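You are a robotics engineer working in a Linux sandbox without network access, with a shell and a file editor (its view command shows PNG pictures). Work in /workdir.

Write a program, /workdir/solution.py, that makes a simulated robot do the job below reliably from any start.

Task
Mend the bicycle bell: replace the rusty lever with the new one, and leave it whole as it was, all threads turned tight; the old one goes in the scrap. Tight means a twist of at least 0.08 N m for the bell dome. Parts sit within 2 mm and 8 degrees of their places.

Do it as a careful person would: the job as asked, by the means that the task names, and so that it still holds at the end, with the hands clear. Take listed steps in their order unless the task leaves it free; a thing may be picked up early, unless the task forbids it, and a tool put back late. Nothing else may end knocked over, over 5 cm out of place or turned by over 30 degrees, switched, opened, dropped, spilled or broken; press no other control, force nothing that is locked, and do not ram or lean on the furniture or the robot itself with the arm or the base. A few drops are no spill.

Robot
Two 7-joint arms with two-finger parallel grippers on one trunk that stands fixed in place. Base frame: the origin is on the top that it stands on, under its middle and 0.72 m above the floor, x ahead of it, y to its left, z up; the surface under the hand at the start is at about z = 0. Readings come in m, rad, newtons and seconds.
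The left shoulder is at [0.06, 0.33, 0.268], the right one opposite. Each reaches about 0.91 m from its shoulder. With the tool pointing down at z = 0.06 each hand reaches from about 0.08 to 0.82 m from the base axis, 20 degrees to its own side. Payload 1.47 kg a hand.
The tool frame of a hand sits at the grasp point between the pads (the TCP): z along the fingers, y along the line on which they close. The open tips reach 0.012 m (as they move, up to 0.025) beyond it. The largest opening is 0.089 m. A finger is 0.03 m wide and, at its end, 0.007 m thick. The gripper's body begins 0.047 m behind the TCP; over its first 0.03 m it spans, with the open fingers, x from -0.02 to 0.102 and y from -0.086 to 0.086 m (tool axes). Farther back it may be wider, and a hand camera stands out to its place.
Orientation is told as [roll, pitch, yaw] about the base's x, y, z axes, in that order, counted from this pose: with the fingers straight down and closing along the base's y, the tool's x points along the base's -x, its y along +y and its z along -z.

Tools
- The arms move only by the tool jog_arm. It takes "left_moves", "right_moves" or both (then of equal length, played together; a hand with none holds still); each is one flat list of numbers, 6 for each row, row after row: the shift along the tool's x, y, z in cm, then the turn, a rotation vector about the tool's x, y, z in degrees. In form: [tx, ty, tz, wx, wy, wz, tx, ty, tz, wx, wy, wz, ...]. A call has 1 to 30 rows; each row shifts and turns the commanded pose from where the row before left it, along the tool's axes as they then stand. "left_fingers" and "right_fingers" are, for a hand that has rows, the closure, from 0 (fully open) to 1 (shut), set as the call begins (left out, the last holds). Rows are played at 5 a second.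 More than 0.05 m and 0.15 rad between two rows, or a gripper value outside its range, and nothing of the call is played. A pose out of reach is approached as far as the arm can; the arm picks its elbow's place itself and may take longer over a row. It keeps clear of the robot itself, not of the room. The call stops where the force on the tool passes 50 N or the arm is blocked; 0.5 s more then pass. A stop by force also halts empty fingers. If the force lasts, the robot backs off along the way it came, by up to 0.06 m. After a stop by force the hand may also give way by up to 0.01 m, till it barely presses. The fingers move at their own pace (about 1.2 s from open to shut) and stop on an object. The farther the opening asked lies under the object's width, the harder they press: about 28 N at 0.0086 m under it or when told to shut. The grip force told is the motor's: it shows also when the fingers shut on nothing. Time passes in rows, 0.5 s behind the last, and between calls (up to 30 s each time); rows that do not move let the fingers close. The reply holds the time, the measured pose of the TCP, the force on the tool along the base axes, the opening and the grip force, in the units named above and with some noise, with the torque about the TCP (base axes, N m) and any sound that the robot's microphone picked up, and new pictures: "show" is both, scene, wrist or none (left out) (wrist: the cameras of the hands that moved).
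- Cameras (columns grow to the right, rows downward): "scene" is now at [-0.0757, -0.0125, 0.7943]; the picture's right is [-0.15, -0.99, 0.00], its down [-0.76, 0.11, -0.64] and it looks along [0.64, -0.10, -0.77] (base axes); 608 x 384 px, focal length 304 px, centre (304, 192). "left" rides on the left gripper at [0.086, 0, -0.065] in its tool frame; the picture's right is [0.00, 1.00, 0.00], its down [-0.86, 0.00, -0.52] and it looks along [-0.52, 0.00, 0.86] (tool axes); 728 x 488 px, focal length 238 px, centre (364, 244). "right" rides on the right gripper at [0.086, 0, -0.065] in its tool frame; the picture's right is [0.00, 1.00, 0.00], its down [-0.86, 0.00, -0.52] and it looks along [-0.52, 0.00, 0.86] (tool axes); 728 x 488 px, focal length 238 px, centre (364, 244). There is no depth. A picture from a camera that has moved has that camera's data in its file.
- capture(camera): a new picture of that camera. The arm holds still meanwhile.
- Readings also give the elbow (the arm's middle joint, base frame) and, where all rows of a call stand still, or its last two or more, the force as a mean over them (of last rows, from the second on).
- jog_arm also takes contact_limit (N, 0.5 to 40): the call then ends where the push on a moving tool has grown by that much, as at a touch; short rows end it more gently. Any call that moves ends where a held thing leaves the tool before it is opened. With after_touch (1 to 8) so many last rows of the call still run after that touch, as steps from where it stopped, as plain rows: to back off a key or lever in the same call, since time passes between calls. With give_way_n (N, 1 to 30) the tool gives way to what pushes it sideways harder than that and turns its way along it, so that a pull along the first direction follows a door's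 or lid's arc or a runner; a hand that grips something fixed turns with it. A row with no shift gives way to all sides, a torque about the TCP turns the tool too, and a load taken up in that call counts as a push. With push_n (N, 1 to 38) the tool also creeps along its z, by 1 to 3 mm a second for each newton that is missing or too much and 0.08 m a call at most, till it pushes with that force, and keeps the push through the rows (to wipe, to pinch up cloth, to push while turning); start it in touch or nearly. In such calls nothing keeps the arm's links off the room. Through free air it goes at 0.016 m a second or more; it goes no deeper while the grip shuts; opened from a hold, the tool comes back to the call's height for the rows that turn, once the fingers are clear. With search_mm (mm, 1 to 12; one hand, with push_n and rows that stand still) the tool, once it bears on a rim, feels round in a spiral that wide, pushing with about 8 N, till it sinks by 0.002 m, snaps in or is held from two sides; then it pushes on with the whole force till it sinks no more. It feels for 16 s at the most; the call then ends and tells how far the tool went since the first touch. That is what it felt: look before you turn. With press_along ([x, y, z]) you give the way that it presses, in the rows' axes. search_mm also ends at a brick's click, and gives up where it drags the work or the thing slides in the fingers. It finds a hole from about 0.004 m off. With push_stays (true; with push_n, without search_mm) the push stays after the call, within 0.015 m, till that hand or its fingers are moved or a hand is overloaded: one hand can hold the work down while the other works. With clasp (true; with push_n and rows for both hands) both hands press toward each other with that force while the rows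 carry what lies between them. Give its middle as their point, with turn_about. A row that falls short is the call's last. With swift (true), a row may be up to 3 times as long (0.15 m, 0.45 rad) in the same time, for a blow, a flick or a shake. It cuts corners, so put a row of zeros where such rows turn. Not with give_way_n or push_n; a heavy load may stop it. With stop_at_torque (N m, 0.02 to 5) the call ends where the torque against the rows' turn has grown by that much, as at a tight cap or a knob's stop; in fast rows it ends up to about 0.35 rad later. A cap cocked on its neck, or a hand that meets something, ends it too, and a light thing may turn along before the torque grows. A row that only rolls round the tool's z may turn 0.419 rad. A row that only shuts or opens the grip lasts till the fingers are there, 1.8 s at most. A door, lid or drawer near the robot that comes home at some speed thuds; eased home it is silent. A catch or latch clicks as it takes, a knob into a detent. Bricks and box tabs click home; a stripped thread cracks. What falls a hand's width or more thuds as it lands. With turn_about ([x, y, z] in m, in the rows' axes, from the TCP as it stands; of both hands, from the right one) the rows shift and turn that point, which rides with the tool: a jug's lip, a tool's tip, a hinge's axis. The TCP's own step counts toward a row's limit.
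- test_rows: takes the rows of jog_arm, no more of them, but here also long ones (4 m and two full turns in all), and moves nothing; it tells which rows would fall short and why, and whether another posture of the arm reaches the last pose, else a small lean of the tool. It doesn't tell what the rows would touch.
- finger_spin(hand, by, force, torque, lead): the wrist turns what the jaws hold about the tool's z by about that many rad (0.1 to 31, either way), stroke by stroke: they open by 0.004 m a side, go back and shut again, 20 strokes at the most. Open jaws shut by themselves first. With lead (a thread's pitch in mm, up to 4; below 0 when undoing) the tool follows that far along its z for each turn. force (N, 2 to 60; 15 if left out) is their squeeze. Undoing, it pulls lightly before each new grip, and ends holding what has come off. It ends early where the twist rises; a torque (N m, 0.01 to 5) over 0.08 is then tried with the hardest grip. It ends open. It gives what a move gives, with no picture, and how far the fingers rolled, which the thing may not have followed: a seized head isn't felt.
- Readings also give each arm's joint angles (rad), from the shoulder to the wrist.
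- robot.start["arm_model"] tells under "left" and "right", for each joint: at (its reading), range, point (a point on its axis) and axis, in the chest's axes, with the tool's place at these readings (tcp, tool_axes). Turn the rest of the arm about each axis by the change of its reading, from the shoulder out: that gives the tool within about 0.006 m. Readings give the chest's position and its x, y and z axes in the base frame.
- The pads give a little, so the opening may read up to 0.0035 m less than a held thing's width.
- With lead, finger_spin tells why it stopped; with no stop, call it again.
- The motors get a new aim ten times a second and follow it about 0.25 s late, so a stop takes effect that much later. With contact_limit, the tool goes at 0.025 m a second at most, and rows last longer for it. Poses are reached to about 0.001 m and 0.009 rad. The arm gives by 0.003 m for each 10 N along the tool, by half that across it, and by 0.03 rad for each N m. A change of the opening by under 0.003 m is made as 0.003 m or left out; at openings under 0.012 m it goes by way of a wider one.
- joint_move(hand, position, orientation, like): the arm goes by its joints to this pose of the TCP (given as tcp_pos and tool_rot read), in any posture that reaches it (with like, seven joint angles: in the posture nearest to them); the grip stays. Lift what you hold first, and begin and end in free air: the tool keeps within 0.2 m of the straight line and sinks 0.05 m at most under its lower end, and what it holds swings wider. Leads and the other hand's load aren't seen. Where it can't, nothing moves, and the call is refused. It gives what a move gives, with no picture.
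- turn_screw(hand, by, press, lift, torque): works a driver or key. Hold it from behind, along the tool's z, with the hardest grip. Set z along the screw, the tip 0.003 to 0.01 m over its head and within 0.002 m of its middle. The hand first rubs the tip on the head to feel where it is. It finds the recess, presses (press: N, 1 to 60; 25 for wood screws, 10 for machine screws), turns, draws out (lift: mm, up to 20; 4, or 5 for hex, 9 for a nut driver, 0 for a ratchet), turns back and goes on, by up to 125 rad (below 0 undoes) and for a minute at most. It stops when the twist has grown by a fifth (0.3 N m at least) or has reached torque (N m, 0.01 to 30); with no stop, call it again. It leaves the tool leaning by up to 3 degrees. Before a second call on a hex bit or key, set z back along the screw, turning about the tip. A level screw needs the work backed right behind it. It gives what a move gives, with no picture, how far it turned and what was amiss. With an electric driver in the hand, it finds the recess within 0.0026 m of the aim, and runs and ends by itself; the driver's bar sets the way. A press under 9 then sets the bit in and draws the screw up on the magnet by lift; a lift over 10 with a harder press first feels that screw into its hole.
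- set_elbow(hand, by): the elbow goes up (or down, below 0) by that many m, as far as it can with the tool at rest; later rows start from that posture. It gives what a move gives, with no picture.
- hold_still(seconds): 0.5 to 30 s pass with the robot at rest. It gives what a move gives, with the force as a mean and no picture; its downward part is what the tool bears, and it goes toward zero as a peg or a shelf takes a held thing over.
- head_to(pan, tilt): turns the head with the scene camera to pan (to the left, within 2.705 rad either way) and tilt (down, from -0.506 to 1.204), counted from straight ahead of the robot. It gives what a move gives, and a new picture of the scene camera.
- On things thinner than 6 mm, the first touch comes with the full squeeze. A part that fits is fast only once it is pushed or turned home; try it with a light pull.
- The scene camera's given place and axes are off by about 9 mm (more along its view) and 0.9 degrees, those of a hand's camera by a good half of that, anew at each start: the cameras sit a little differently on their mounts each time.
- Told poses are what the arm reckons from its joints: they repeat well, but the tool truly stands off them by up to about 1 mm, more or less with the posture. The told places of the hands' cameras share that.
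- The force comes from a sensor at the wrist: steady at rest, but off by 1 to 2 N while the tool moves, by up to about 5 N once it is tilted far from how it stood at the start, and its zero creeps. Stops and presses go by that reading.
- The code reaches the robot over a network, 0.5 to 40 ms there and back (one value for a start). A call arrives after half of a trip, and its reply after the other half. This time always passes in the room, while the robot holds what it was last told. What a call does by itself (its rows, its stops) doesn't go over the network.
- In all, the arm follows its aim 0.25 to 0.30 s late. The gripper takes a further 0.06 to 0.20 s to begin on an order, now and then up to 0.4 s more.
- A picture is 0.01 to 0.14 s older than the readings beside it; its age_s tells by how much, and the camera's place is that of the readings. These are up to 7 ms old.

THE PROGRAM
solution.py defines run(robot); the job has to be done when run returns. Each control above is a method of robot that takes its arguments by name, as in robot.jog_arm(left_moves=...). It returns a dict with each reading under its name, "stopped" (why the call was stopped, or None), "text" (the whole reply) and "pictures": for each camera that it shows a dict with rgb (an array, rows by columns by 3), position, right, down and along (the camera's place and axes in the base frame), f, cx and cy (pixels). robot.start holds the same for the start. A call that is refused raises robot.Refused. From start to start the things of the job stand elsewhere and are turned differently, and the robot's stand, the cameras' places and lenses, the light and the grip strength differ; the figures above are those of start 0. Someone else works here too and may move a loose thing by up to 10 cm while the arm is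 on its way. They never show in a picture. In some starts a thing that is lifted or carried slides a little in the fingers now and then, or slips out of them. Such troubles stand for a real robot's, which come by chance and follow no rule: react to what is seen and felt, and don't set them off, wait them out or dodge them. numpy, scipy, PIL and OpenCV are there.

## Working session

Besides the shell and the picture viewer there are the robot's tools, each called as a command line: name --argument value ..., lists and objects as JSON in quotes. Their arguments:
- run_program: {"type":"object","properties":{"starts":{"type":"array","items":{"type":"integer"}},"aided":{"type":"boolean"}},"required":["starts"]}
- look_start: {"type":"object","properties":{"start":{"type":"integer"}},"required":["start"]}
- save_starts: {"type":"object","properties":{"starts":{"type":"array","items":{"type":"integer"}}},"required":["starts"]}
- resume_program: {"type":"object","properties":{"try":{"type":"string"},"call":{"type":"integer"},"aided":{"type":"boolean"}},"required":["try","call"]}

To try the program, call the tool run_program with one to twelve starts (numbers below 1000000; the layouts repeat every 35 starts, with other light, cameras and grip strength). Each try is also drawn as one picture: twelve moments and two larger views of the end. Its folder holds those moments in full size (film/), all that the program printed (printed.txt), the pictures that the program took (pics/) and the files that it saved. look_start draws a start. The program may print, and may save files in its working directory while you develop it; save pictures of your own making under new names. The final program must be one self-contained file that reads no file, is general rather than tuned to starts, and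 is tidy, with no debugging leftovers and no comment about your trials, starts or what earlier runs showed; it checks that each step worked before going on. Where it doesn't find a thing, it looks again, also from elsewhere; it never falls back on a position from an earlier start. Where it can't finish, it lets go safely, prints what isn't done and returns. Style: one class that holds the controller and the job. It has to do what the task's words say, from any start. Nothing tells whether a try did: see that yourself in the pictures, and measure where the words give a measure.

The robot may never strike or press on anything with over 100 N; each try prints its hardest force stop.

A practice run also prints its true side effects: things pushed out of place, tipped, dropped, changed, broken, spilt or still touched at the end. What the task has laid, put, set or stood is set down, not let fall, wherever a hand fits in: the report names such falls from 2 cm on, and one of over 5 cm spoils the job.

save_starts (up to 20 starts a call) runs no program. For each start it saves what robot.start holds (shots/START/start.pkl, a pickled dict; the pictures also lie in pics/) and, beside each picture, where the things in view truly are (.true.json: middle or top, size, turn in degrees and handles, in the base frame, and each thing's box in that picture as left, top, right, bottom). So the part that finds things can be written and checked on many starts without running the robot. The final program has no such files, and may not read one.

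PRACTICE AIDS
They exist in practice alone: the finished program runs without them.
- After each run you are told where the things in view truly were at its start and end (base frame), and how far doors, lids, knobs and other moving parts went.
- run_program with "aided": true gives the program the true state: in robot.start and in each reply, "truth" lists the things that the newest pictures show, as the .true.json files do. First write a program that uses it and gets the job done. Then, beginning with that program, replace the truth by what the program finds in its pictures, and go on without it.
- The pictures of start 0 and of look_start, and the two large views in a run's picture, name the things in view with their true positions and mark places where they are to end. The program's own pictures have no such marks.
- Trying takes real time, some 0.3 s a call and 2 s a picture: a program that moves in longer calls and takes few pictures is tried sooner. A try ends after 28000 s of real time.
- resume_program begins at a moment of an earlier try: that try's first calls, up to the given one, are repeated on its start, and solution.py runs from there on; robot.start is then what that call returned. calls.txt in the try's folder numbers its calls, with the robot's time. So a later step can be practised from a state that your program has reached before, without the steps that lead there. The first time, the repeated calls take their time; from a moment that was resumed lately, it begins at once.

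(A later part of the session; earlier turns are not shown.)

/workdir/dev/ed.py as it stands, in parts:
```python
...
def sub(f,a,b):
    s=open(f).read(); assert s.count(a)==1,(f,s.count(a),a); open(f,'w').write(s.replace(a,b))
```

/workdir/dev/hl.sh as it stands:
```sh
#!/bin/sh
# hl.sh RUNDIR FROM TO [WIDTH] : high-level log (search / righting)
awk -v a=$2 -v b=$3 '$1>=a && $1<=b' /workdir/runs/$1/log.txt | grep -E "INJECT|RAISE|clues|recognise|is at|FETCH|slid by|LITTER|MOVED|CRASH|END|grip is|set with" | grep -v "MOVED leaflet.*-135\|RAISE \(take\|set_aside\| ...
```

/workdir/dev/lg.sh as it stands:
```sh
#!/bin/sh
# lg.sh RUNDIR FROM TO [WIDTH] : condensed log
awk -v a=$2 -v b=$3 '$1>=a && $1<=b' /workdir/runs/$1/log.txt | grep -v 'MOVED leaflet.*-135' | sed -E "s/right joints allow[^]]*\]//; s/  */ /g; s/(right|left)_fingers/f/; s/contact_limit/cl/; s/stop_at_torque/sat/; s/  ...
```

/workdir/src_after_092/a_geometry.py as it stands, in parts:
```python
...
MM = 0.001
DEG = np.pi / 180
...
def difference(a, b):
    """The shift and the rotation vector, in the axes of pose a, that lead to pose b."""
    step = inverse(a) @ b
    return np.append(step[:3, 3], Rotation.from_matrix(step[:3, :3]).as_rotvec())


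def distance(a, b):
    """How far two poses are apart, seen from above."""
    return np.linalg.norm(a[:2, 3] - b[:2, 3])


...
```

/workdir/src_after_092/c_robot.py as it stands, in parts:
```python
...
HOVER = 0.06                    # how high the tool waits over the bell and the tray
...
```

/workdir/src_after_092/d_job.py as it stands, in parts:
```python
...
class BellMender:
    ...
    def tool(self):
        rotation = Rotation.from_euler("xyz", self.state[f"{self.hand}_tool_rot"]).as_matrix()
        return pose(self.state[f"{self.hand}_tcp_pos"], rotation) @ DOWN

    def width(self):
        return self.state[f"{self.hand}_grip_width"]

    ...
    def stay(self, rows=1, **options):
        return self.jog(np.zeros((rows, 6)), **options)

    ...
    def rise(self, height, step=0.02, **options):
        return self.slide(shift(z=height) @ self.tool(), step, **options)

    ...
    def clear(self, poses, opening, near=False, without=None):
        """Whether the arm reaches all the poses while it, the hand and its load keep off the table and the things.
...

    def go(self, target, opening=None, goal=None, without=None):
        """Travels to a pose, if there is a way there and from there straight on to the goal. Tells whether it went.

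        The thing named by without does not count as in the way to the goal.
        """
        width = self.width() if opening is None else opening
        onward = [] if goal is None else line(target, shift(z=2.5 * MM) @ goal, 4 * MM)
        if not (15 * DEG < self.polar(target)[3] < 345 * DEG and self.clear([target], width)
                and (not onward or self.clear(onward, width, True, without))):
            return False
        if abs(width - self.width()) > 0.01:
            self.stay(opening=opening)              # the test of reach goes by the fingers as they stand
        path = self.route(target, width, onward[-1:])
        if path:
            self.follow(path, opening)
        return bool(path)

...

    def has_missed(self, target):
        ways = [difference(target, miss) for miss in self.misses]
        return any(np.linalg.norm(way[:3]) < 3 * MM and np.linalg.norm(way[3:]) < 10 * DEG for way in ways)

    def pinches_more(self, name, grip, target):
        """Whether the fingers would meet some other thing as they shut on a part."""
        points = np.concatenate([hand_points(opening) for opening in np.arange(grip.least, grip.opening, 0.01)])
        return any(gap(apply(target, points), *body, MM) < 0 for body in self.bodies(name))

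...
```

```bash
cd /workdir && sh dev/hl.sh 093_start1212 0 3000 | grep -v recognise | head -70; cat runs/093_start1212/printed.txt | uniq -c | head -30
```

```text
40 clues tray 0.95(811 -59 -0 y0 t0) 0.35(792 -114 -0 y160 t0) 0.32(725 -96 -0 y30 t0) TRUE [0.81,-0.06,0.012] y0 t0
40 clues new lever 0.77(450 -154 -0 y180 t0) 0.28(923 -9 -0 y30 t0) 0.23(949 -58 -0 y-70 t0) TRUE [0.443,-0.161,0.007] y-71 t0
93 MOVED bell dome [0.55,-0.07,0.086] 3 0 -> [0.55,-0.07,0.09] 3 0
98 slid by [-0 -0 2 -0 -0 0] TRUE [0.54,-0.18,0.049] y-142 t0
117 INJECT striker (587 -103 100 y-4 t0)
118 MOVED striker [0.588,-0.103,0.11] -5 0 -> [0.513,-0.134,0.007] 100 76
119 MOVED striker [0.513,-0.134,0.007] 100 76 -> [0.51,-0.137,0.005] 102 84
120 RAISE reach_spot the striker slipped out of the fingers
140 clues striker 0.49(514 -135 18 y90 t0) 0.36(-179 29 18 y60 t0) 0.33(739 -74 4 y90 t83) TRUE [0.51,-0.137,0.005] y102 t84
155 is at (501 -138 4 y102 t83) tilt 84 mid (512 -135 6 y0 t0) False TRUE [0.51,-0.137,0.005] y102 t84
155 FETCH striker
165 MOVED striker [0.51,-0.137,0.005] 102 84 -> [0.508,-0.137,0.005] 147 87
173 MOVED striker [0.646,-0.159,0.022] -83 87 -> [0.628,-0.135,0.009] -68 180
193 is at (627 -135 18 y111 t0) tilt 180 mid (627 -135 9 y0 t0) False TRUE [0.628,-0.135,0.009] y-68 t180
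193 FETCH striker
210 MOVED striker [0.399,-0.039,0.028] 127 78 -> [0.383,-0.019,0.009] 136 41
212 MOVED striker [0.383,-0.019,0.009] 136 41 -> [0.391,-0.015,0.005] 146 84
229 is at (386 -22 3 y146 t83) tilt 83 mid (394 -10 5 y0 t0) False TRUE [0.391,-0.015,0.005] y146 t84
229 FETCH striker
245 MOVED striker [0.64,-0.16,0.012] -164 12 -> [0.64,-0.163,0.009] -164 0
276 INJECT gear (541 -60 101 y166 t0)
277 MOVED double gear [0.541,-0.061,0.108] 3 0 -> [0.673,0.027,0.01] -50 136
279 RAISE reach_spot the gear slipped out of the fingers
299 clues gear 0.99(669 26 -0 y0 t0) 0.65(233 175 10 y-120 t90) 0.53(588 -375 2 y150 t43) TRUE [0.673,0.027,0.01] y-50 t136
314 is at (669 27 12 y28 t0) tilt 180 mid (669 27 5 y0 t0) False TRUE [0.673,0.027,0.01] y-50 t136
314 FETCH gear
321 MOVED double gear [0.673,0.027,0.01] -50 136 -> [0.67,0.026,0.006] -43 180
329 MOVED double gear [0,-0.08,0.024] 35 96 -> [0.394,-0.067,0.006] -18 0
348 is at (393 -66 -0 y116 t0) tilt 0 mid (393 -66 5 y0 t0) False TRUE [0.394,-0.067,0.006] y-18 t0
378 INJECT rusty lever (723 -54 108 y-111 t16)
379 MOVED rusty lever [0.724,-0.066,0.115] -4 17 -> [0.748,-0.043,0.021] -56 84
380 MOVED rusty lever [0.748,-0.043,0.021] -56 84 -> [0.744,-0.057,0.017] -69 90
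381 RAISE reach_tray the rusty lever slipped out of the fingers
402 clues rusty lever 0.62(762 -55 14 y131 t90) 0.40(728 -18 14 y-78 t90) 0.04(625 -415 -0 y60 t0) TRUE [0.744,-0.057,0.017] y-69 t90
462 clues rusty lever 0.52(766 -53 12 y-30 t34) 0.44(721 -34 4 y-0 t90) 0.29(483 76 7 y0 t16) TRUE [0.744,-0.057,0.017] y-69 t90
476 clues rusty lever 0.54(767 -48 12 y-30 t34) TRUE [0.744,-0.057,0.017] y-69 t90
490 clues rusty lever 0.67(764 -55 14 y131 t90) 0.45(721 -34 4 y-0 t90) 0.22(660 -87 -0 y180 t0) TRUE [0.744,-0.057,0.017] y-69 t90
504 clues rusty lever 0.56(762 -57 14 y131 t90) 0.48(720 -35 4 y-0 t90) TRUE [0.744,-0.057,0.017] y-69 t90
518 clues rusty lever 0.46(765 -53 7 y-30 t16) 0.43(719 -45 4 y30 t90) 0.03(437 71 7 y120 t16) TRUE [0.744,-0.057,0.017] y-69 t90
551 clues rusty lever 0.64(762 -55 14 y131 t90) 0.40(732 -17 4 y-60 t90) 0.29(545 75 14 y161 t90) TRUE [0.744,-0.057,0.017] y-69 t90
566 is at (751 -56 29 y110 t89) tilt 90 mid (743 -54 18 y0 t0) False TRUE [0.744,-0.057,0.017] y-69 t90
570 FETCH rusty lever
579 FETCH rusty lever
586 FETCH rusty lever
591 MOVED rusty lever [0.745,-0.056,0.017] -70 87 -> [0.747,-0.049,0.017] -63 90
593 FETCH rusty lever
600 FETCH rusty lever
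607 FETCH rusty lever
615 FETCH rusty lever
623 FETCH rusty lever
652 is at (753 -46 28 y114 t89) tilt 90 mid (746 -45 17 y0 t0) False TRUE [0.747,-0.048,0.017] y-65 t90
652 FETCH rusty lever
662 FETCH rusty lever
666 MOVED rusty lever [0.748,-0.049,0.017] -64 90 -> [0.753,-0.038,0.019] -32 129
667 MOVED rusty lever [0.753,-0.038,0.019] -32 129 -> [0.716,-0.012,0.018] 25 115
667 MOVED scrap [0.809,-0.059,0.012] -1 0 -> [0.78,-0.045,0.012] -3 0
668 MOVED rusty lever [0.716,-0.012,0.018] 25 115 -> [0.709,-0.013,0.011] -46 90
686 is at (710 -24 4 y133 t90) tilt 90 mid (705 -13 11 y0 t0) False TRUE [0.709,-0.013,0.011] y-46 t90
686 FETCH rusty lever
692 MOVED rusty lever [0.709,-0.013,0.011] -46 90 -> [0.668,0.007,0.011] -51 90
710 is at (668 -5 5 y-51 t89) tilt 91 mid (664 5 12 y0 t0) False TRUE [0.668,0.007,0.011] y-51 t90
710 FETCH rusty lever
718 MOVED rusty lever [0.668,0.007,0.011] -51 90 -> [0.666,0.004,0.022] 123 90
718 RAISE close_on the fingers did not get hold of the rusty lever
719 MOVED rusty lever [0.666,0.004,0.022] 123 90 -> [0.667,0.003,0.015] -59 90
720 MOVED rusty lever [0.667,0.003,0.015] -59 90 -> [0.666,0.004,0.011] -61 90
740 is at (663 -7 5 y-61 t89) tilt 91 mid (661 2 12 y0 t0) False TRUE [0.666,0.004,0.011] y-61 t90
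748 MOVED rusty lever [0.666,0.004,0.011] -61 90 -> [0.663,0.001,0.021] 111 90
748 RAISE close_on the fingers did not get hold of the rusty lever
749 MOVED rusty lever [0.663,0.001,0.021] 111 90 -> [0.662,0,0.011] -73 90
      1 INJECT striker
      1 Mishap: the striker slipped out of the fingers.
      1 INJECT gear
      1 Mishap: the gear slipped out of the fingers.
      1 INJECT rusty lever
      1 Mishap: the rusty lever slipped out of the fingers.
      1 Mishap: the rusty lever cannot be got into the hand as is needed.
      3 Mishap: the fingers did not get hold of the rusty lever.
      1 Mishap: the tray is not where it was.
      9 Mishap: the fingers did not get hold of the rusty lever.
      1 Not done: put the rusty lever in the scrap; fit the new lever; fit the gear; fit the striker; screw the dome on tight; set the new lever straight
```

```bash
cd /workdir && sh dev/lg.sh 093_start1212 566 668 190 | grep -v "fit\|look\|INSPECT\|SEARCH\|->" | head -90
```

```text
 566 888.2 recognise [102, 103, 104, 105] 0.77 (751.0 -56.0 29.3 y110.7 t89.7)
 566 888.2 is at (751.0 -56.0 29.3 y110.7 t89.7) tilt 90 mid (743.8 -54.7 18.1 y0.0 t0.0) False TRUE [0.744, -0.057, 0.017] y-69.0 t90
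 566 888.2 USE right
 567 910.1 . l 8 (741.6 -47.3 328.3 y-77.0 t26.8) F [0.6 0.1 0.3] Tz -0.03 w88.8 
 568 913.5 . l joint 0 (169.2 566.0 449.6 y-115.0 t0.0) F [0.6 0. 0.7] Tz 0.0 w88.8 
 569 914.3 . r 1 (169.9 -565.6 450.4 y115.0 t0.2) F [0.1 0.4 0.] Tz -0.01 w88.8 
 570 917.8 . r joint 0 (518.9 -85.8 360.5 y73.0 t0.3) F [0. 0.4 0.1] Tz -0.01 w88.8 
 570 917.8 SCRAP rusty lever
 570 917.8 PICK rusty lever
 570 917.8 TAKE rusty lever
 570 917.8 FETCH rusty lever
 570 917.8 PICK rusty lever
 570 917.8 DRAG rusty lever
 571 933.6 . r 1 {f: 1.0} (519.0 -86.3 360.3 y73.0 t0.3) F [0. 0.2 0.1] Tz -0.02 w0.0 
 573 936.7 . r 12 {f: 1.0} (596.8 -68.8 154.2 y100.4 t5.7) F [0. 0.5 -0.1] Tz -0.01 w0.0 
 574 939.5 . r 11 {f: 1.0} (737.8 -54.0 104.5 y150.0 t14.8) F [-0.1 0.2 0.1] Tz -0.02 w0.0 
 575 941.9 . r 9 {cl: 2} (748.5 -60.3 63.3 y150.0 t14.8) F [-0.2 0.4 0.1] Tz -0.03 w0.0 
 576 944.1 . r 8 {push_n: 3.1} (749.1 -59.2 58.9 y150.0 t14.9) F [-0.9 0.1 3.5] Tz -0.01 w0.0 
 577 948.1 . r 17 {push_n: 3.1} (724.8 -14.9 36.5 y149.9 t15.0) F [-0.4 0.2 0.] Tz -0.01 w0.0 
 578 949.3 . r 3 (714.9 -9.3 79.5 y150.0 t14.9) F [-0.3 0.2 -0.4] Tz -0.02 w0.0 
 578 949.3 CONFIRM rusty lever
 579 949.3 FETCH rusty lever
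 579 949.3 PICK rusty lever
 579 949.3 DRAG rusty lever
 581 956.6 . r 4 {f: 1.0} (742.7 -51.2 104.6 y149.9 t14.9) F [-0.2 0.2 0.1] Tz -0.01 w0.0 
 582 959.0 . r 9 {cl: 2} (753.1 -57.6 63.6 y150.1 t15.4) F [-0.2 0.2 0.] Tz -0.02 w0.0 
 583 961.2 . r 8 {push_n: 3.1} (754.0 -56.7 60.0 y150.0 t15.5) F [-0.9 -0.1 3.7] Tz -0.01 w0.0 
 584 965.2 . r 17 {push_n: 3.1} (717.1 -24.2 39.7 y150.1 t15.4) F [-0.2 0.1 -0.2] Tz -0.01 w0.0 
 585 966.3 . r 3 (706.6 -19.0 81.9 y150.1 t15.4) F [-0.6 -0.3 0.2] Tz 0.0 w0.0 
 585 966.3 CONFIRM rusty lever
 586 966.3 FETCH rusty lever
 586 966.3 DRAG rusty lever
 588 969.0 . r 5 {f: 1.0} (751.7 -72.2 104.4 y150.0 t14.9) F [-0.3 0.1 -0.1] Tz -0.01 w0.0 
 589 971.4 . r 9 {cl: 2} (760.7 -77.0 63.4 y150.0 t14.9) F [-0.2 0.2 0.1] Tz -0.01 w0.0 
 590 973.6 . r 8 {push_n: 3} (761.3 -76.6 59.7 y149.9 t14.9) F [-0.5 -0.2 3.] Tz -0.02 w0.0 
 591 977.6 . r 17 {push_n: 3} (724.8 -43.8 44.5 y150.0 t14.9) F [-0.1 0.1 0.] Tz -0.01 w0.0 
 592 978.9 . r 3 (714.8 -38.5 87.9 y150.0 t14.9) F [-0.9 0.2 -0.3] Tz 0.0 w0.0 
 592 978.9 CONFIRM rusty lever
 593 978.9 FETCH rusty lever
 593 978.9 PICK rusty lever
 593 978.9 DRAG rusty lever
 595 988.1 . r 3 {f: 1.0} (742.1 -45.4 104.0 y150.1 t15.0) F [-0.2 0. -0.1] Tz -0.01 w0.0 
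 596 990.5 . r 9 {cl: 2} (751.6 -53.0 63.1 y150.1 t15.0) F [-0.4 -0.2 -0.1] Tz 0.0 w0.0 
 597 992.7 . r 8 {push_n: 3} (752.2 -52.4 58.9 y150.1 t15.1) F [-1.4 -0.2 3.5] Tz 0.0 w0.0 
 598 996.8 . r 18 {push_n: 3} (724.4 -5.2 34.4 y150.1 t15.0) F [-0.3 -0.1 0.] Tz 0.0 w0.0 
 599 998.0 . r 3 (714.4 0.4 77.3 y150.1 t15.0) F [-0.6 -0.2 -0.6] Tz -0.01 w0.0 
 599 998.0 CONFIRM rusty lever
 600 998.0 FETCH rusty lever
 600 998.0 PICK rusty lever
 600 998.0 DRAG rusty lever
 602 1005.3 . r 4 {f: 1.0} (742.7 -45.5 101.3 y149.7 t15.1) F [-0.4 0. -0.1] Tz 0.0 w0.0 
 603 1007.7 . r 9 {cl: 2} (752.6 -50.5 59.7 y149.7 t15.0) F [-0.5 -0.2 0.1] Tz -0.01 w0.0 
 604 1009.9 . r 8 {push_n: 3} (753.0 -49.7 58.8 y149.7 t15.1) F [-1.6 -0.7 3.7] Tz 0.0 w0.0 
 605 1014.1 . r 18 {push_n: 3} (724.7 -4.9 34.7 y149.7 t15.0) F [-0.3 0.1 -0.2] Tz -0.02 w0.0 
 606 1015.4 . r 3 (714.5 0.7 78.6 y149.8 t15.0) F [-0.4 -0.1 0.1] Tz -0.01 w0.0 
 606 1015.4 CONFIRM rusty lever
 607 1015.4 FETCH rusty lever
 607 1015.4 DRAG rusty lever
 609 1019.8 . r 13 {f: 1.0} (636.1 -61.8 172.1 y-164.7 t0.3) F [-0.4 -0.3 -0.2] Tz 0.0 w0.0 
 610 1023.0 . r 13 {f: 1.0} (738.3 -40.0 102.7 y-120.1 t15.1) F [-0.5 -0.1 -0.3] Tz -0.01 w0.0 
 611 1025.3 . r 9 {cl: 2} (747.6 -45.4 61.7 y-120.1 t15.1) F [-0.4 -0.3 0.1] Tz 0.0 w0.0 
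 612 1027.5 . r 8 {push_n: 3} (748.2 -44.8 56.9 y-120.1 t15.2) F [-1.2 0.2 3.5] Tz -0.01 w0.0 
 613 1031.5 . r 17 {push_n: 3} (698.6 -30.7 35.3 y-120.1 t15.2) F [-0.2 -0.2 0.1] Tz -0.01 w0.0 
 614 1032.7 . r 3 (689.0 -24.7 79.1 y-120.1 t15.1) F [-0.3 -0.4 -0.1] Tz 0.01 w0.0 
 614 1032.7 CONFIRM rusty lever
 615 1032.7 FETCH rusty lever
 615 1032.7 PICK rusty lever
 615 1032.7 DRAG rusty lever
 617 1043.8 . r 10 {f: 1.0} (716.1 -33.7 103.4 y-167.0 t10.5) F [-0.2 -0.6 0.2] Tz -0.01 w0.0 
 618 1046.2 . r 9 {f: 1.0} (740.4 -41.5 103.4 y149.9 t15.0) F [-0.5 -0.2 -0.5] Tz -0.01 w0.0 
 619 1048.5 . r 9 {cl: 2} (751.1 -48.0 64.2 y149.9 t15.0) F [-0.5 -0.1 0.1] Tz -0.01 w0.0 
 620 1050.7 . r 8 {push_n: 3} (751.7 -47.3 59.1 y149.9 t15.1) F [-1.2 -0.4 3.1] Tz 0.01 w0.0 
 621 1054.9 . r 18 {push_n: 3} (705.5 -25.5 37.6 y149.9 t15.0) F [-0.5 -0.4 0.] Tz 0.0 w0.0 
 622 1056.1 . r 3 (695.2 -19.8 80.6 y149.9 t15.0) F [-0.4 -0.1 -0.2] Tz -0.01 w0.0 
 622 1056.1 CONFIRM rusty lever
 623 1056.1 FETCH rusty lever
 623 1056.1 PICK rusty lever
 623 1056.1 DRAG rusty lever
 625 1066.5 . r 8 {f: 1.0} (742.8 -42.9 101.8 y-179.2 t15.0) F [-0.4 -0.1 0.] Tz -0.02 w0.0 
 626 1068.9 . r 9 {cl: 2} (751.7 -48.4 59.7 y-179.2 t15.0) F [-0.3 -0.1 0.2] Tz -0.02 w0.0 
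 627 1071.1 . r 8 {push_n: 3.0} (752.2 -47.8 58.5 y-179.2 t15.1) F [-1.1 -0.4 3.] Tz -0.01 w0.0 
 628 1075.3 . r 18 {push_n: 3.0} (704.8 -23.8 37.0 y-179.1 t15.1) F [-0.5 -0.2 0.] Tz 0.0 w0.0 
 629 1076.5 . r 3 (694.9 -18.2 79.5 y-179.1 t14.9) F [-0.4 -0.4 -0.3] Tz 0.0 w0.0 
 629 1076.5 CONFIRM rusty lever
 630 1076.5 RAISE take the rusty lever cannot be got into the hand as is needed
 630 1076.5 RAISE scrap the rusty lever cannot be got into the hand as is needed
 630 1076.5 RECOVER rusty lever
 631 1078.0 . r 1 {f: 0.88} (695.3 -18.4 79.5 y-178.7 t15.0) F [-0.6 -0.2 -0.3] Tz -0.01 w10.8 
 632 1081.0 . r 12 {cl: 10} (694.7 -18.4 139.6 y-178.7 t15.0) F [-0.4 -0.2 -0.3] Tz -0.01 w10.8 
 632 1081.0 USE right
```

```bash
cd /workdir && sh dev/hl.sh 093_start1212 749 3000 | grep -v recognise | head -60
```

```text
749 MOVED rusty lever [0.663,0.001,0.021] 111 90 -> [0.662,0,0.011] -73 90
770 is at (658 -10 5 y-73 t89) tilt 91 mid (657 -0 12 y0 t0) False TRUE [0.662,0,0.011] y-73 t90
778 MOVED rusty lever [0.662,0,0.011] -73 90 -> [0.661,-0.005,0.024] 99 90
778 RAISE close_on the fingers did not get hold of the rusty lever
779 MOVED rusty lever [0.661,-0.005,0.024] 99 90 -> [0.661,-0.007,0.022] 98 90
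780 MOVED rusty lever [0.661,-0.007,0.022] 98 90 -> [0.658,-0.01,0.011] -91 90
800 is at (650 -19 4 y88 t90) tilt 90 mid (657 -10 11 y0 t0) False TRUE [0.658,-0.01,0.011] y-91 t90
816 slid by [-1 -0 -0 0 -0 -5] TRUE [0.383,-0.097,0.046] y-55 t90
844 is at (780 -44 -0 y-3 t0) tilt 0 mid (780 -44 11 y0 t0) False TRUE [0.78,-0.045,0.012] y-3 t0
860 is at (384 -110 5 y-54 t89) tilt 91 mid (380 -99 12 y0 t0) False TRUE [0.384,-0.099,0.011] y-54 t90
868 MOVED rusty lever [0.384,-0.099,0.011] -54 90 -> [0.382,-0.107,0.011] -66 90
868 RAISE close_on the fingers did not get hold of the rusty lever
889 is at (379 -117 5 y-65 t89) tilt 91 mid (377 -107 12 y0 t0) False TRUE [0.382,-0.107,0.011] y-66 t90
897 MOVED rusty lever [0.382,-0.107,0.011] -66 90 -> [0.38,-0.109,0.021] 106 90
897 RAISE close_on the fingers did not get hold of the rusty lever
898 MOVED rusty lever [0.38,-0.109,0.021] 106 90 -> [0.379,-0.11,0.011] -78 90
918 is at (373 -119 5 y-78 t89) tilt 91 mid (375 -109 12 y0 t0) False TRUE [0.379,-0.109,0.011] y-78 t90
926 MOVED rusty lever [0.379,-0.109,0.011] -78 90 -> [0.376,-0.111,0.021] 95 90
926 RAISE close_on the fingers did not get hold of the rusty lever
927 MOVED rusty lever [0.376,-0.111,0.021] 95 90 -> [0.376,-0.112,0.014] -87 90
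928 MOVED rusty lever [0.376,-0.112,0.014] -87 90 -> [0.375,-0.111,0.011] -88 90
947 is at (368 -120 5 y-88 t89) tilt 91 mid (374 -111 12 y0 t0) False TRUE [0.375,-0.111,0.011] y-88 t90
955 MOVED rusty lever [0.375,-0.111,0.011] -88 90 -> [0.372,-0.111,0.021] 85 90
955 RAISE close_on the fingers did not get hold of the rusty lever
956 MOVED rusty lever [0.372,-0.111,0.021] 85 90 -> [0.371,-0.11,0.011] -100 90
976 is at (362 -118 5 y-100 t89) tilt 91 mid (370 -109 12 y0 t0) False TRUE [0.371,-0.11,0.011] y-100 t90
984 MOVED rusty lever [0.371,-0.11,0.011] -100 90 -> [0.367,-0.113,0.023] 73 90
984 RAISE close_on the fingers did not get hold of the rusty lever
985 MOVED rusty lever [0.367,-0.113,0.023] 73 90 -> [0.366,-0.112,0.014] -111 90
986 MOVED rusty lever [0.366,-0.112,0.014] -111 90 -> [0.366,-0.111,0.011] -112 90
1005 is at (356 -116 5 y-112 t89) tilt 91 mid (366 -109 12 y0 t0) False TRUE [0.366,-0.111,0.011] y-112 t90
1012 MOVED rusty lever [0.366,-0.111,0.011] -112 90 -> [0.364,-0.111,0.021] 62 90
1012 RAISE close_on the fingers did not get hold of the rusty lever
1013 MOVED rusty lever [0.364,-0.111,0.021] 62 90 -> [0.363,-0.112,0.012] -121 90
1033 is at (352 -115 5 y-121 t89) tilt 91 mid (362 -108 12 y0 t0) False TRUE [0.363,-0.111,0.011] y-121 t90
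1040 MOVED rusty lever [0.363,-0.111,0.011] -121 90 -> [0.36,-0.11,0.021] 53 90
1040 RAISE close_on the fingers did not get hold of the rusty lever
1041 MOVED rusty lever [0.36,-0.11,0.021] 53 90 -> [0.359,-0.11,0.011] -130 90
1061 is at (347 -112 5 y-131 t89) tilt 91 mid (358 -106 12 y0 t0) False TRUE [0.359,-0.11,0.011] y-131 t90
1068 MOVED rusty lever [0.359,-0.11,0.011] -131 90 -> [0.357,-0.109,0.021] 43 90
1068 RAISE close_on the fingers did not get hold of the rusty lever
1069 MOVED rusty lever [0.357,-0.109,0.021] 43 90 -> [0.355,-0.109,0.011] -139 90
1089 is at (344 -109 5 y-140 t89) tilt 91 mid (354 -105 12 y0 t0) False TRUE [0.356,-0.109,0.011] y-140 t90
1096 MOVED rusty lever [0.356,-0.109,0.011] -140 90 -> [0.353,-0.108,0.021] 34 90
1096 RAISE close_on the fingers did not get hold of the rusty lever
1097 MOVED rusty lever [0.353,-0.108,0.021] 34 90 -> [0.351,-0.108,0.011] -148 90
1098 END real 2198 s cpu 436
```

```bash
cd /workdir && sh dev/lg.sh 093_start1212 889 899 190 | grep -v "look\|INSPECT\|SEARCH\|->\|RAISE" ; sh dev/lg.sh 093_start1212 918 927 190 | grep -v "look\|INSPECT\|SEARCH\|->\|RAISE"; sh dev/lg.sh 093_start1212 800 810 190 | grep -v "look\|INSPECT\|SEARCH\|->\|RAISE"; cat dev/gripfate.py | head -40
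```

```text
 889 1558.5 recognise [157, 158, 159, 160] 0.89 (379.8 -117.8 5.1 y-65.8 t89.4)
 889 1558.5 is at (379.8 -117.8 5.1 y-65.8 t89.4) tilt 91 mid (377.7 -107.2 12.4 y0.0 t0.0) False TRUE [0.382, -0.107, 0.011] y-66.0 t90
 889 1558.5 SCRAP rusty lever
 889 1558.5 PICK rusty lever
 890 1570.3 . r 1 {f: 0.26} (383.4 -109.7 79.9 y-11.0 t0.2) F [-0.2 -0.3 -0.2] Tz -0.01 w66.0 
 892 1573.3 . r 12 {f: 0.26} (384.0 -108.7 79.7 y-86.3 t0.2) F [-0.3 -0.1 -0.3] Tz -0.01 w66.0 
 893 1576.3 . r 12 {f: 0.26} (383.5 -107.0 68.2 y-161.8 t0.3) F [-0.2 -0.3 -0.1] Tz -0.01 w66.0 
 893 1576.3 CONFIRM rusty lever
 894 1576.3 fit rusty lever v161 share 0.92 (379.5 -117.4 5.1 y-66.5 t89.4) moved [0.4 0.0 -0.1 0.0 -0.6 0.0] TRUE [0.382, -0.107, 0.011] y-66.0 t90
 894 1576.3 fit rusty lever v161 share 0.92 (379.5 -117.4 5.1 y-66.4 t89.4) moved [0.4 0.0 -0.1 0.0 -0.6 0.0] TRUE [0.382, -0.107, 0.011] y-66.0 t90
 894 1576.3 CLOSE_ON rusty lever
 895 1577.4 . r 1 {f: 0.26} (384.2 -106.4 53.1 y-162.2 t0.3) F [-0.3 -0.4 -0.2] Tz -0.01 w66.0 
 896 1579.2 . r 6 {cl: 4} (383.7 -107.3 23.2 y-162.2 t0.3) F [-0.2 -0.5 -0.4] Tz -0.01 w66.0 
 897 1580.6 . r 1 {f: 0.5} (383.6 -106.9 23.7 y-162.2 t0.2) F [-0.5 0.3 0.8] Tz 0.0 w45.2 
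 897 1580.6 RECOVER rusty lever
 898 1581.8 . r 1 {f: 0.37} (383.2 -107.4 23.2 y-162.2 t0.2) F [-0.3 -0.5 -0.3] Tz -0.01 w56.0 
 899 1584.8 . r 12 {cl: 10} (382.8 -106.7 82.5 y-162.2 t0.2) F [-0.3 -0.4 -0.4] Tz -0.02 w56.0 
 899 1584.8 USE right
 918 1609.8 recognise [162, 163, 164, 165] 0.92 (373.7 -119.4 5.1 y-78.6 t89.4)
 918 1609.8 is at (373.7 -119.4 5.1 y-78.6 t89.4) tilt 91 mid (375.2 -109.6 12.4 y0.0 t0.0) False TRUE [0.379, -0.109, 0.011] y-78.0 t90
 918 1609.8 SCRAP rusty lever
 918 1609.8 PICK rusty lever
 919 1620.4 . r 1 {f: 0.26} (379.2 -117.4 80.1 y-11.4 t0.3) F [-0.2 -0.2 -0.2] Tz 0.0 w66.0 
 921 1623.7 . r 13 {f: 0.26} (378.4 -113.9 80.2 y-92.9 t0.2) F [-0.3 -0.2 -0.3] Tz -0.01 w66.0 
 922 1626.9 . r 13 {f: 0.26} (375.0 -110.7 68.3 y-174.6 t0.0) F [-0.3 0. -0.4] Tz -0.01 w66.0 
 922 1626.9 CONFIRM rusty lever
 923 1626.9 fit rusty lever v166 share 0.93 (373.7 -119.4 5.1 y-79.0 t89.4) moved [0.0 0.0 0.0 0.0 -0.4 0.0] TRUE [0.379, -0.109, 0.011] y-78.0 t90
 923 1626.9 fit rusty lever v166 share 0.92 (373.7 -119.4 5.1 y-79.0 t89.4) moved [0.0 0.0 0.0 0.0 -0.4 0.0] TRUE [0.379, -0.109, 0.011] y-78.0 t90
 923 1626.9 CLOSE_ON rusty lever
 924 1628.0 . r 1 {f: 0.26} (376.1 -110.1 52.6 y-175.1 t0.1) F [-0.3 -0.1 -0.3] Tz -0.01 w66.0 
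 925 1629.8 . r 6 {cl: 4} (376.3 -110.2 23.4 y-175.1 t0.1) F [-0.1 -0.2 -0.2] Tz 0.0 w66.0 
 926 1631.2 . r 1 {f: 0.5} (376.3 -110.1 23.7 y-174.6 t0.1) F [0. -0.1 0.3] Tz -0.01 w44.8 
 926 1631.2 RECOVER rusty lever
 927 1632.3 . r 1 {f: 0.37} (376.3 -110.1 23.6 y-174.6 t0.1) F [-0.1 -0.2 -0.3] Tz -0.01 w56.0 
 800 1406.2 recognise [140, 141, 142, 143] 0.83 (650.2 -19.2 4.8 y88.6 t90.0)
 800 1406.2 is at (650.2 -19.2 4.8 y88.6 t90.0) tilt 90 mid (657.4 -10.8 11.8 y0.0 t0.0) False TRUE [0.658, -0.01, 0.011] y-91.0 t90
 800 1406.2 SCRAP rusty lever
 800 1406.2 PICK rusty lever
 801 1418.0 . r 1 {f: 0.81} (658.3 -10.3 79.1 y-16.7 t2.1) F [-0.4 -0.6 0.2] Tz -0.01 w17.2 
 803 1421.5 . r 14 {f: 0.81} (653.7 -18.9 74.8 y-91.7 t0.2) F [-0.2 -0.5 0.4] Tz -0.01 w17.2 
 803 1421.5 CONFIRM rusty lever
 804 1421.5 fit rusty lever v144 share 0.98 (650.3 -19.1 4.8 y89.0 t90.0) moved [0.2 0.0 0.0 -0.0 0.4 0.0] TRUE [0.658, -0.01, 0.011] y-91.0 t90
 804 1421.5 fit rusty lever v144 share 0.97 (650.3 -19.1 4.8 y89.0 t90.0) moved [0.2 0.0 0.0 -0.0 0.4 0.0] TRUE [0.658, -0.01, 0.011] y-91.0 t90
 804 1421.5 CLOSE_ON rusty lever
 805 1422.7 . r 1 {f: 0.81} (652.7 -19.9 57.5 y-91.1 t0.3) F [-0.4 -0.3 0.] Tz -0.02 w17.2 
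 806 1424.5 . r 6 {cl: 4} (653.2 -18.6 28.5 y-91.1 t0.4) F [-0.4 -0.5 0.] Tz -0.01 w17.2 
 807 1425.7 . r 1 {f: 1.0} (653.3 -18.4 29.1 y-91.1 t0.4) F [-0.3 -0.3 0.5] Tz -0.01 w6.0 
 808 1428.0 . r 9 {cl: 10} (653.3 -18.8 73.6 y-91.1 t0.4) F [-0.4 -0.7 -0.1] Tz -0.02 w6.0 TRUE [0.657, -0.01, 0.056] y-91.0 t90
 808 1428.0 REACH_TRAY
 810 1430.4 . r 8 (804.9 -70.8 93.7 y-96.6 t24.9) F [-0.8 -0.6 -0.2] Tz 0.0 w6.0 TRUE [0.816, -0.061, 0.081] y-133.0 t69
 810 1430.4 CONFIRM tray
import glob,re,sys
pat=r'\(([-\d.]+) ([-\d.]+) ([-\d.]+) y([-\d.]+) t([-\d.]+)\)'
for f in sorted(glob.glob('/workdir/runs/%s*/log.txt'%sys.argv[1])):
    L=open(f).read().split('\n'); out=[]
    idx=[i for i,l in enumerate(L) if 'CLOSE_ON' in l]
    for i,j in zip(idx,idx[1:]+[len(L)]):
        m=[x for x in L[i+1:i+8] if ' jog_a ' in x][:3]
        if len(m)<3: continue
        w=[float(re.search(r' w([\d.]+)',x).group(1)) for x in m]
        fit=[x for x in L[i-4:i] if ' fit ' in x][-1]; tt=re.search(r' t(\d+)$',fit.strip()) or '??'
        seg=L[i:j]; fate='ok'; k=[n for n,x in enumerate(seg) if 'LET_GO' in x or 'INJECT' in x]; seg2=seg[:k[0]] if k else seg
        if any('RAISE close_on' in x for x in seg2): fate='MISS'
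        elif any('slipped' in x for x in seg2): fate='SLIP'
        elif any('has_slid True' in x for x in seg2): fate='slid'
        nxt=[x for x in seg if 'is at' in x]; t2=(re.search(r' t(\d+)$',nxt[0].strip()) or '??')[1] if nxt else '0'
        if tt[1]=='0' and fate=='ok' and w[0]<20: continue
        out.append('%s:t%s p%.0f o%.0f w%.0f %s>%s'%(L[i].split()[0],tt[1],float(re.search(pat,m[1])[5]),w[0],w[2],fate,t2))
    print(f.split('/')[-2][9:],' | '.join(out))
```

```bash
cd /workdir && cat dev/x_res.py dev/ed.py build.sh; ls runs/093_start1214/*.pkl | head -50 | tail -12; ls runs/093_start1212/m08*.pkl
```

```text
CASES = [('085_start1193', 136, [('set_aside', 'dome')]), ('085_start1192', 312, [('install', 'new lever')]), ('085_start1198', 185, [('set_aside', 'gear')]), ('085_start1200', 346, [('install', 'gear')]),
         ('077_start1158', 293, [('scrap', 'rusty lever')]), ('077_start1159', 505, [('scrap', 'rusty lever')]), ('061_start260', 156, [('install', 'new lever')]), ('066_start1041', 314, [('install', 'new lever')]), ('066_start1043', 250, [('install', 'new lever')]),
         ('066_start1045', 293, [('install', 'new lever')]), ('066_start1046', 206, [('scrap', 'rusty lever')]), ('065_start1025', 220, [('install', 'striker')]), ('066_start1035', 463, [('set_aside', 'gear')])]
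def _run(robot):
    import glob
    p = np.array(robot.start['right_tcp_pos']) + robot.start['left_tcp_pos']
    for run, call, steps in CASES:
        call = max(int(f[-8:-4]) for f in glob.glob('/workdir/runs/%s/m[0-9]*.pkl' % run) if int(f[-8:-4]) <= call)
        m = restored(robot.r, run, call)
        if np.linalg.norm(np.array(m.state['right_tcp_pos']) + m.state['left_tcp_pos'] - p) < .001: break
    else: raise RuntimeError('no case')
    m.state = robot.start
    for step, name in steps: print(run, step, name, m.persist(getattr(m, step), name), TR(name))
A,V,R,J='/workdir/src/a_geometry.py','/workdir/src/b_vision.py','/workdir/src/c_robot.py','/workdir/src/d_job.py'
def sub(f,a,b):
    s=open(f).read(); assert s.count(a)==1,(f,s.count(a),a); open(f,'w').write(s.replace(a,b))
#!/bin/sh
cd /workdir; cat src/a_geometry.py src/b_vision.py src/c_robot.py src/d_job.py > solution.py
[ "$1" = dev ] && cat dev/debug.py >> solution.py
[ -n "$2" ] && cat "$2" >> solution.py
python3 -m pyflakes solution.py 2>/dev/null; python3 -c "import ast;ast.parse(open('solution.py').read())"; wc -l solution.py
runs/093_start1214/m0258.pkl
runs/093_start1214/m0261.pkl
runs/093_start1214/m0265.pkl
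runs/093_start1214/m0269.pkl
runs/093_start1214/m0275.pkl
runs/093_start1214/m0280.pkl
runs/093_start1214/m0290.pkl
runs/093_start1214/m0294.pkl
runs/093_start1214/m0299.pkl
runs/093_start1214/m0304.pkl
runs/093_start1214/m0315.pkl
runs/093_start1214/m0319.pkl
runs/093_start1212/m0800.pkl
runs/093_start1212/m0804.pkl
runs/093_start1212/m0811.pkl
runs/093_start1212/m0816.pkl
runs/093_start1212/m0819.pkl
runs/093_start1212/m0831.pkl
runs/093_start1212/m0835.pkl
runs/093_start1212/m0839.pkl
runs/093_start1212/m0844.pkl
runs/093_start1212/m0848.pkl
runs/093_start1212/m0852.pkl
runs/093_start1212/m0856.pkl
runs/093_start1212/m0860.pkl
runs/093_start1212/m0865.pkl
runs/093_start1212/m0877.pkl
runs/093_start1212/m0881.pkl
runs/093_start1212/m0885.pkl
runs/093_start1212/m0889.pkl
runs/093_start1212/m0894.pkl
```

```bash
cd /workdir && python3 - <<'E'
exec(open('/workdir/dev/ed.py').read())
sub(R,'''    def go(self, target, opening=None, goal=None, without=None):''','''    def set_fingers(self, opening):
        """Opens or shuts the empty fingers, higher up if they could meet something as they move."""
        if not all(self.clear([self.tool()], width) for width in np.linspace(self.width(), opening, 5)):
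            self.rise(HOVER)
        self.stay(opening=opening)

    def go(self, target, opening=None, goal=None, without=None):''')
sub(R,'''            self.stay(opening=opening)              # the test of reach goes by the fingers as they stand''',
'''            self.set_fingers(opening)               # the test of reach goes by the fingers as they stand''')
sub(J,'''    def has_missed(self, target):
        ways = [difference(target, miss) for miss in self.misses]
        return any(np.linalg.norm(way[:3]) < 3 * MM and np.linalg.norm(way[3:]) < 10 * DEG for way in ways)
''','''    def has_missed(self, target):
        """Whether a grip has failed at this pose, or twice near it with the fingers closing the same way."""
        ways = [difference(target, miss) for miss in self.misses]
        alike = [miss for miss in self.misses
                 if distance(target, miss) < 0.03 and abs(target[:3, 1] @ miss[:3, 1]) > np.cos(8 * DEG)]
        return len(alike) > 1 or any(np.linalg.norm(way[:3]) < 3 * MM and np.linalg.norm(way[3:]) < 10 * DEG
                                     for way in ways)
''')
sub('/workdir/dev/x_res.py',"CASES = [","CASES = [('093_start1214', 304, [('install', 'new lever')]), ('093_start1212', 860, [('scrap', 'rusty lever')]), ")
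E
awk 'length>120' src/*.py; ./build.sh dev dev/x_res.py; grep -n "def restored" -A16 dev/debug.py
```

```text
1909 solution.py
115:def restored(robot, run, call):
116-    r = Spy(robot); d = pickle.load(open('/workdir/runs/%s/m%04d.pkl' % (run, call), 'rb'))
117-    m = BellMender.__new__(BellMender); G.me = m; m.__dict__.update(d); m.robot = r; m.grip = d['grip'] and Grip(*d['grip']); G.calls = call
118-    return m
119-
120-import sys as _sys
121-COV = set()
122-def _line(frame, event, arg):
123-    if event == 'line': COV.add(frame.f_lineno)
124-    return _line
125-_run2 = run
126-def run(robot):
127-    _sys.settrace(lambda frame, event, arg: _line if frame.f_code.co_filename.endswith('solution.py') and frame.f_code.co_firstlineno > 500 and frame.f_code.co_name[0] != '<' else None)
128-    try: _run2(robot)
129-    finally: _sys.settrace(None); pickle.dump(COV, open('cov.pkl', 'wb'))Traceback (most recent call last):
  File "<stdin>", line 2, in <module>
  File "<string>", line 3, in sub
AssertionError: ('/workdir/src/c_robot.py', 0, '    def go(self, target, opening=None, goal=None, without=None):')
```

```bash
cd /workdir && python3 - <<'E'
exec(open('/workdir/dev/ed.py').read())
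sub(J,'''    def go(self, target, opening=None, goal=None, without=None):''','''    def set_fingers(self, opening):
        """Opens or shuts the empty fingers, higher up if they could meet something as they move."""
        if not all(self.clear([self.tool()], width) for width in np.linspace(self.width(), opening, 5)):
            self.rise(HOVER)
        self.stay(opening=opening)

    def go(self, target, opening=None, goal=None, without=None):''')
sub(J,'''            self.stay(opening=opening)              # the test of reach goes by the fingers as they stand''',
'''            self.set_fingers(opening)               # the test of reach goes by the fingers as they stand''')
sub(J,'''    def has_missed(self, target):
        ways = [difference(target, miss) for miss in self.misses]
        return any(np.linalg.norm(way[:3]) < 3 * MM and np.linalg.norm(way[3:]) < 10 * DEG for way in ways)
''','''    def has_missed(self, target):
        """Whether a grip has failed at this pose, or twice near it with the fingers closing the same way."""
        ways = [difference(target, miss) for miss in self.misses]
        alike = [miss for miss in self.misses
                 if distance(target, miss) < 0.03 and abs(target[:3, 1] @ miss[:3, 1]) > np.cos(8 * DEG)]
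        return len(alike) > 1 or any(np.linalg.norm(way[:3]) < 3 * MM and np.linalg.norm(way[3:]) < 10 * DEG
                                     for way in ways)
''')
sub('/workdir/dev/x_res.py',"CASES = [","CASES = [('093_start1214', 304, [('install', 'new lever')]), ('093_start1212', 860, [('scrap', 'rusty lever')]), ")
E
awk 'length>120' src/*.py; ./build.sh dev dev/x_res.py
```

```text
1919 solution.py
```

resume_program --try "093_start1214" --call 304 --aided true

```text
start 1214: the program ran to its end; ended at 664 s after 116 calls; force stops 0; side effects: none; picture: runs/094_start1214/film.png
truly, at the start (base frame, m): new lever middle [0.21, -0.127, 0.007], turned -32.0 degrees; bell dome middle [0.28, -0.3, 0.084], turned -90.0 degrees; rusty lever middle [0.252, -0.294, 0.073], turned -90.0 degrees; bikebell scrap top [0.29, -0.56, 0.004], turned -90.0 degrees; leaflet middle [0.54, -0.296, 0.133], turned -107.0 degrees; scrap middle [0.29, -0.56, 0.012], turned -90.0 degrees
truly, at the end (base frame, m): new lever middle [0.252, -0.294, 0.073], turned -90.0 degrees; double gear middle [0.301, -0.141, 0.006], turned -54.0 degrees; striker middle [0.381, -0.201, 0.009], turned -77.0 degrees; bell dome middle [0.38, -0.299, 0.013], turned -45.0 degrees; rusty lever middle [0.29, -0.555, 0.015], turned 13.0 degrees; bikebell scrap top [0.29, -0.56, 0.004], turned -90.0 degrees; leaflet middle [0.54, -0.296, 0.133], turned -107.0 degrees; scrap middle [0.29, -0.56, 0.012], turned -90.0 degrees
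Mishap: the fingers did not get hold of the new lever.
093_start1214 install new lever True TRUE [0.252, -0.294, 0.073] y-90.0 t0
```

resume_program --try "093_start1212" --call 860 --aided true

```text
start 1212: the program ran to its end; ended at 1690 s after 108 calls; force stops 0; side effects: none; picture: runs/095_start1212/film.png
truly, at the start (base frame, m): new lever middle [0.443, -0.161, 0.007], turned -71.0 degrees; bell dome middle [0.55, -0.07, 0.084], turned 0.0 degrees; rusty lever middle [0.544, -0.098, 0.073], turned 0.0 degrees; bikebell scrap top [0.81, -0.06, 0.004], turned 0.0 degrees; leaflet middle [0.641, 0.157, 0.133], turned -2.0 degrees
truly, at the end (base frame, m): new lever middle [0.443, -0.161, 0.007], turned -71.0 degrees; double gear middle [0.42, -0.02, 0.006], turned -14.0 degrees; striker middle [0.64, -0.16, 0.009], turned -119.0 degrees; bell dome middle [0.54, -0.181, 0.013], turned -142.0 degrees; rusty lever middle [0.782, -0.044, 0.015], turned -89.0 degrees; bikebell scrap top [0.78, -0.045, 0.004], turned -3.0 degrees; scrap middle [0.78, -0.045, 0.012], turned -3.0 degrees; leaflet middle [0.641, 0.157, 0.133], turned -2.0 degrees
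Mishap: the fingers did not get hold of the rusty lever.
Mishap: the fingers did not get hold of the rusty lever.
093_start1212 scrap rusty lever True TRUE [0.782, -0.044, 0.015] y-89.0 t90
```

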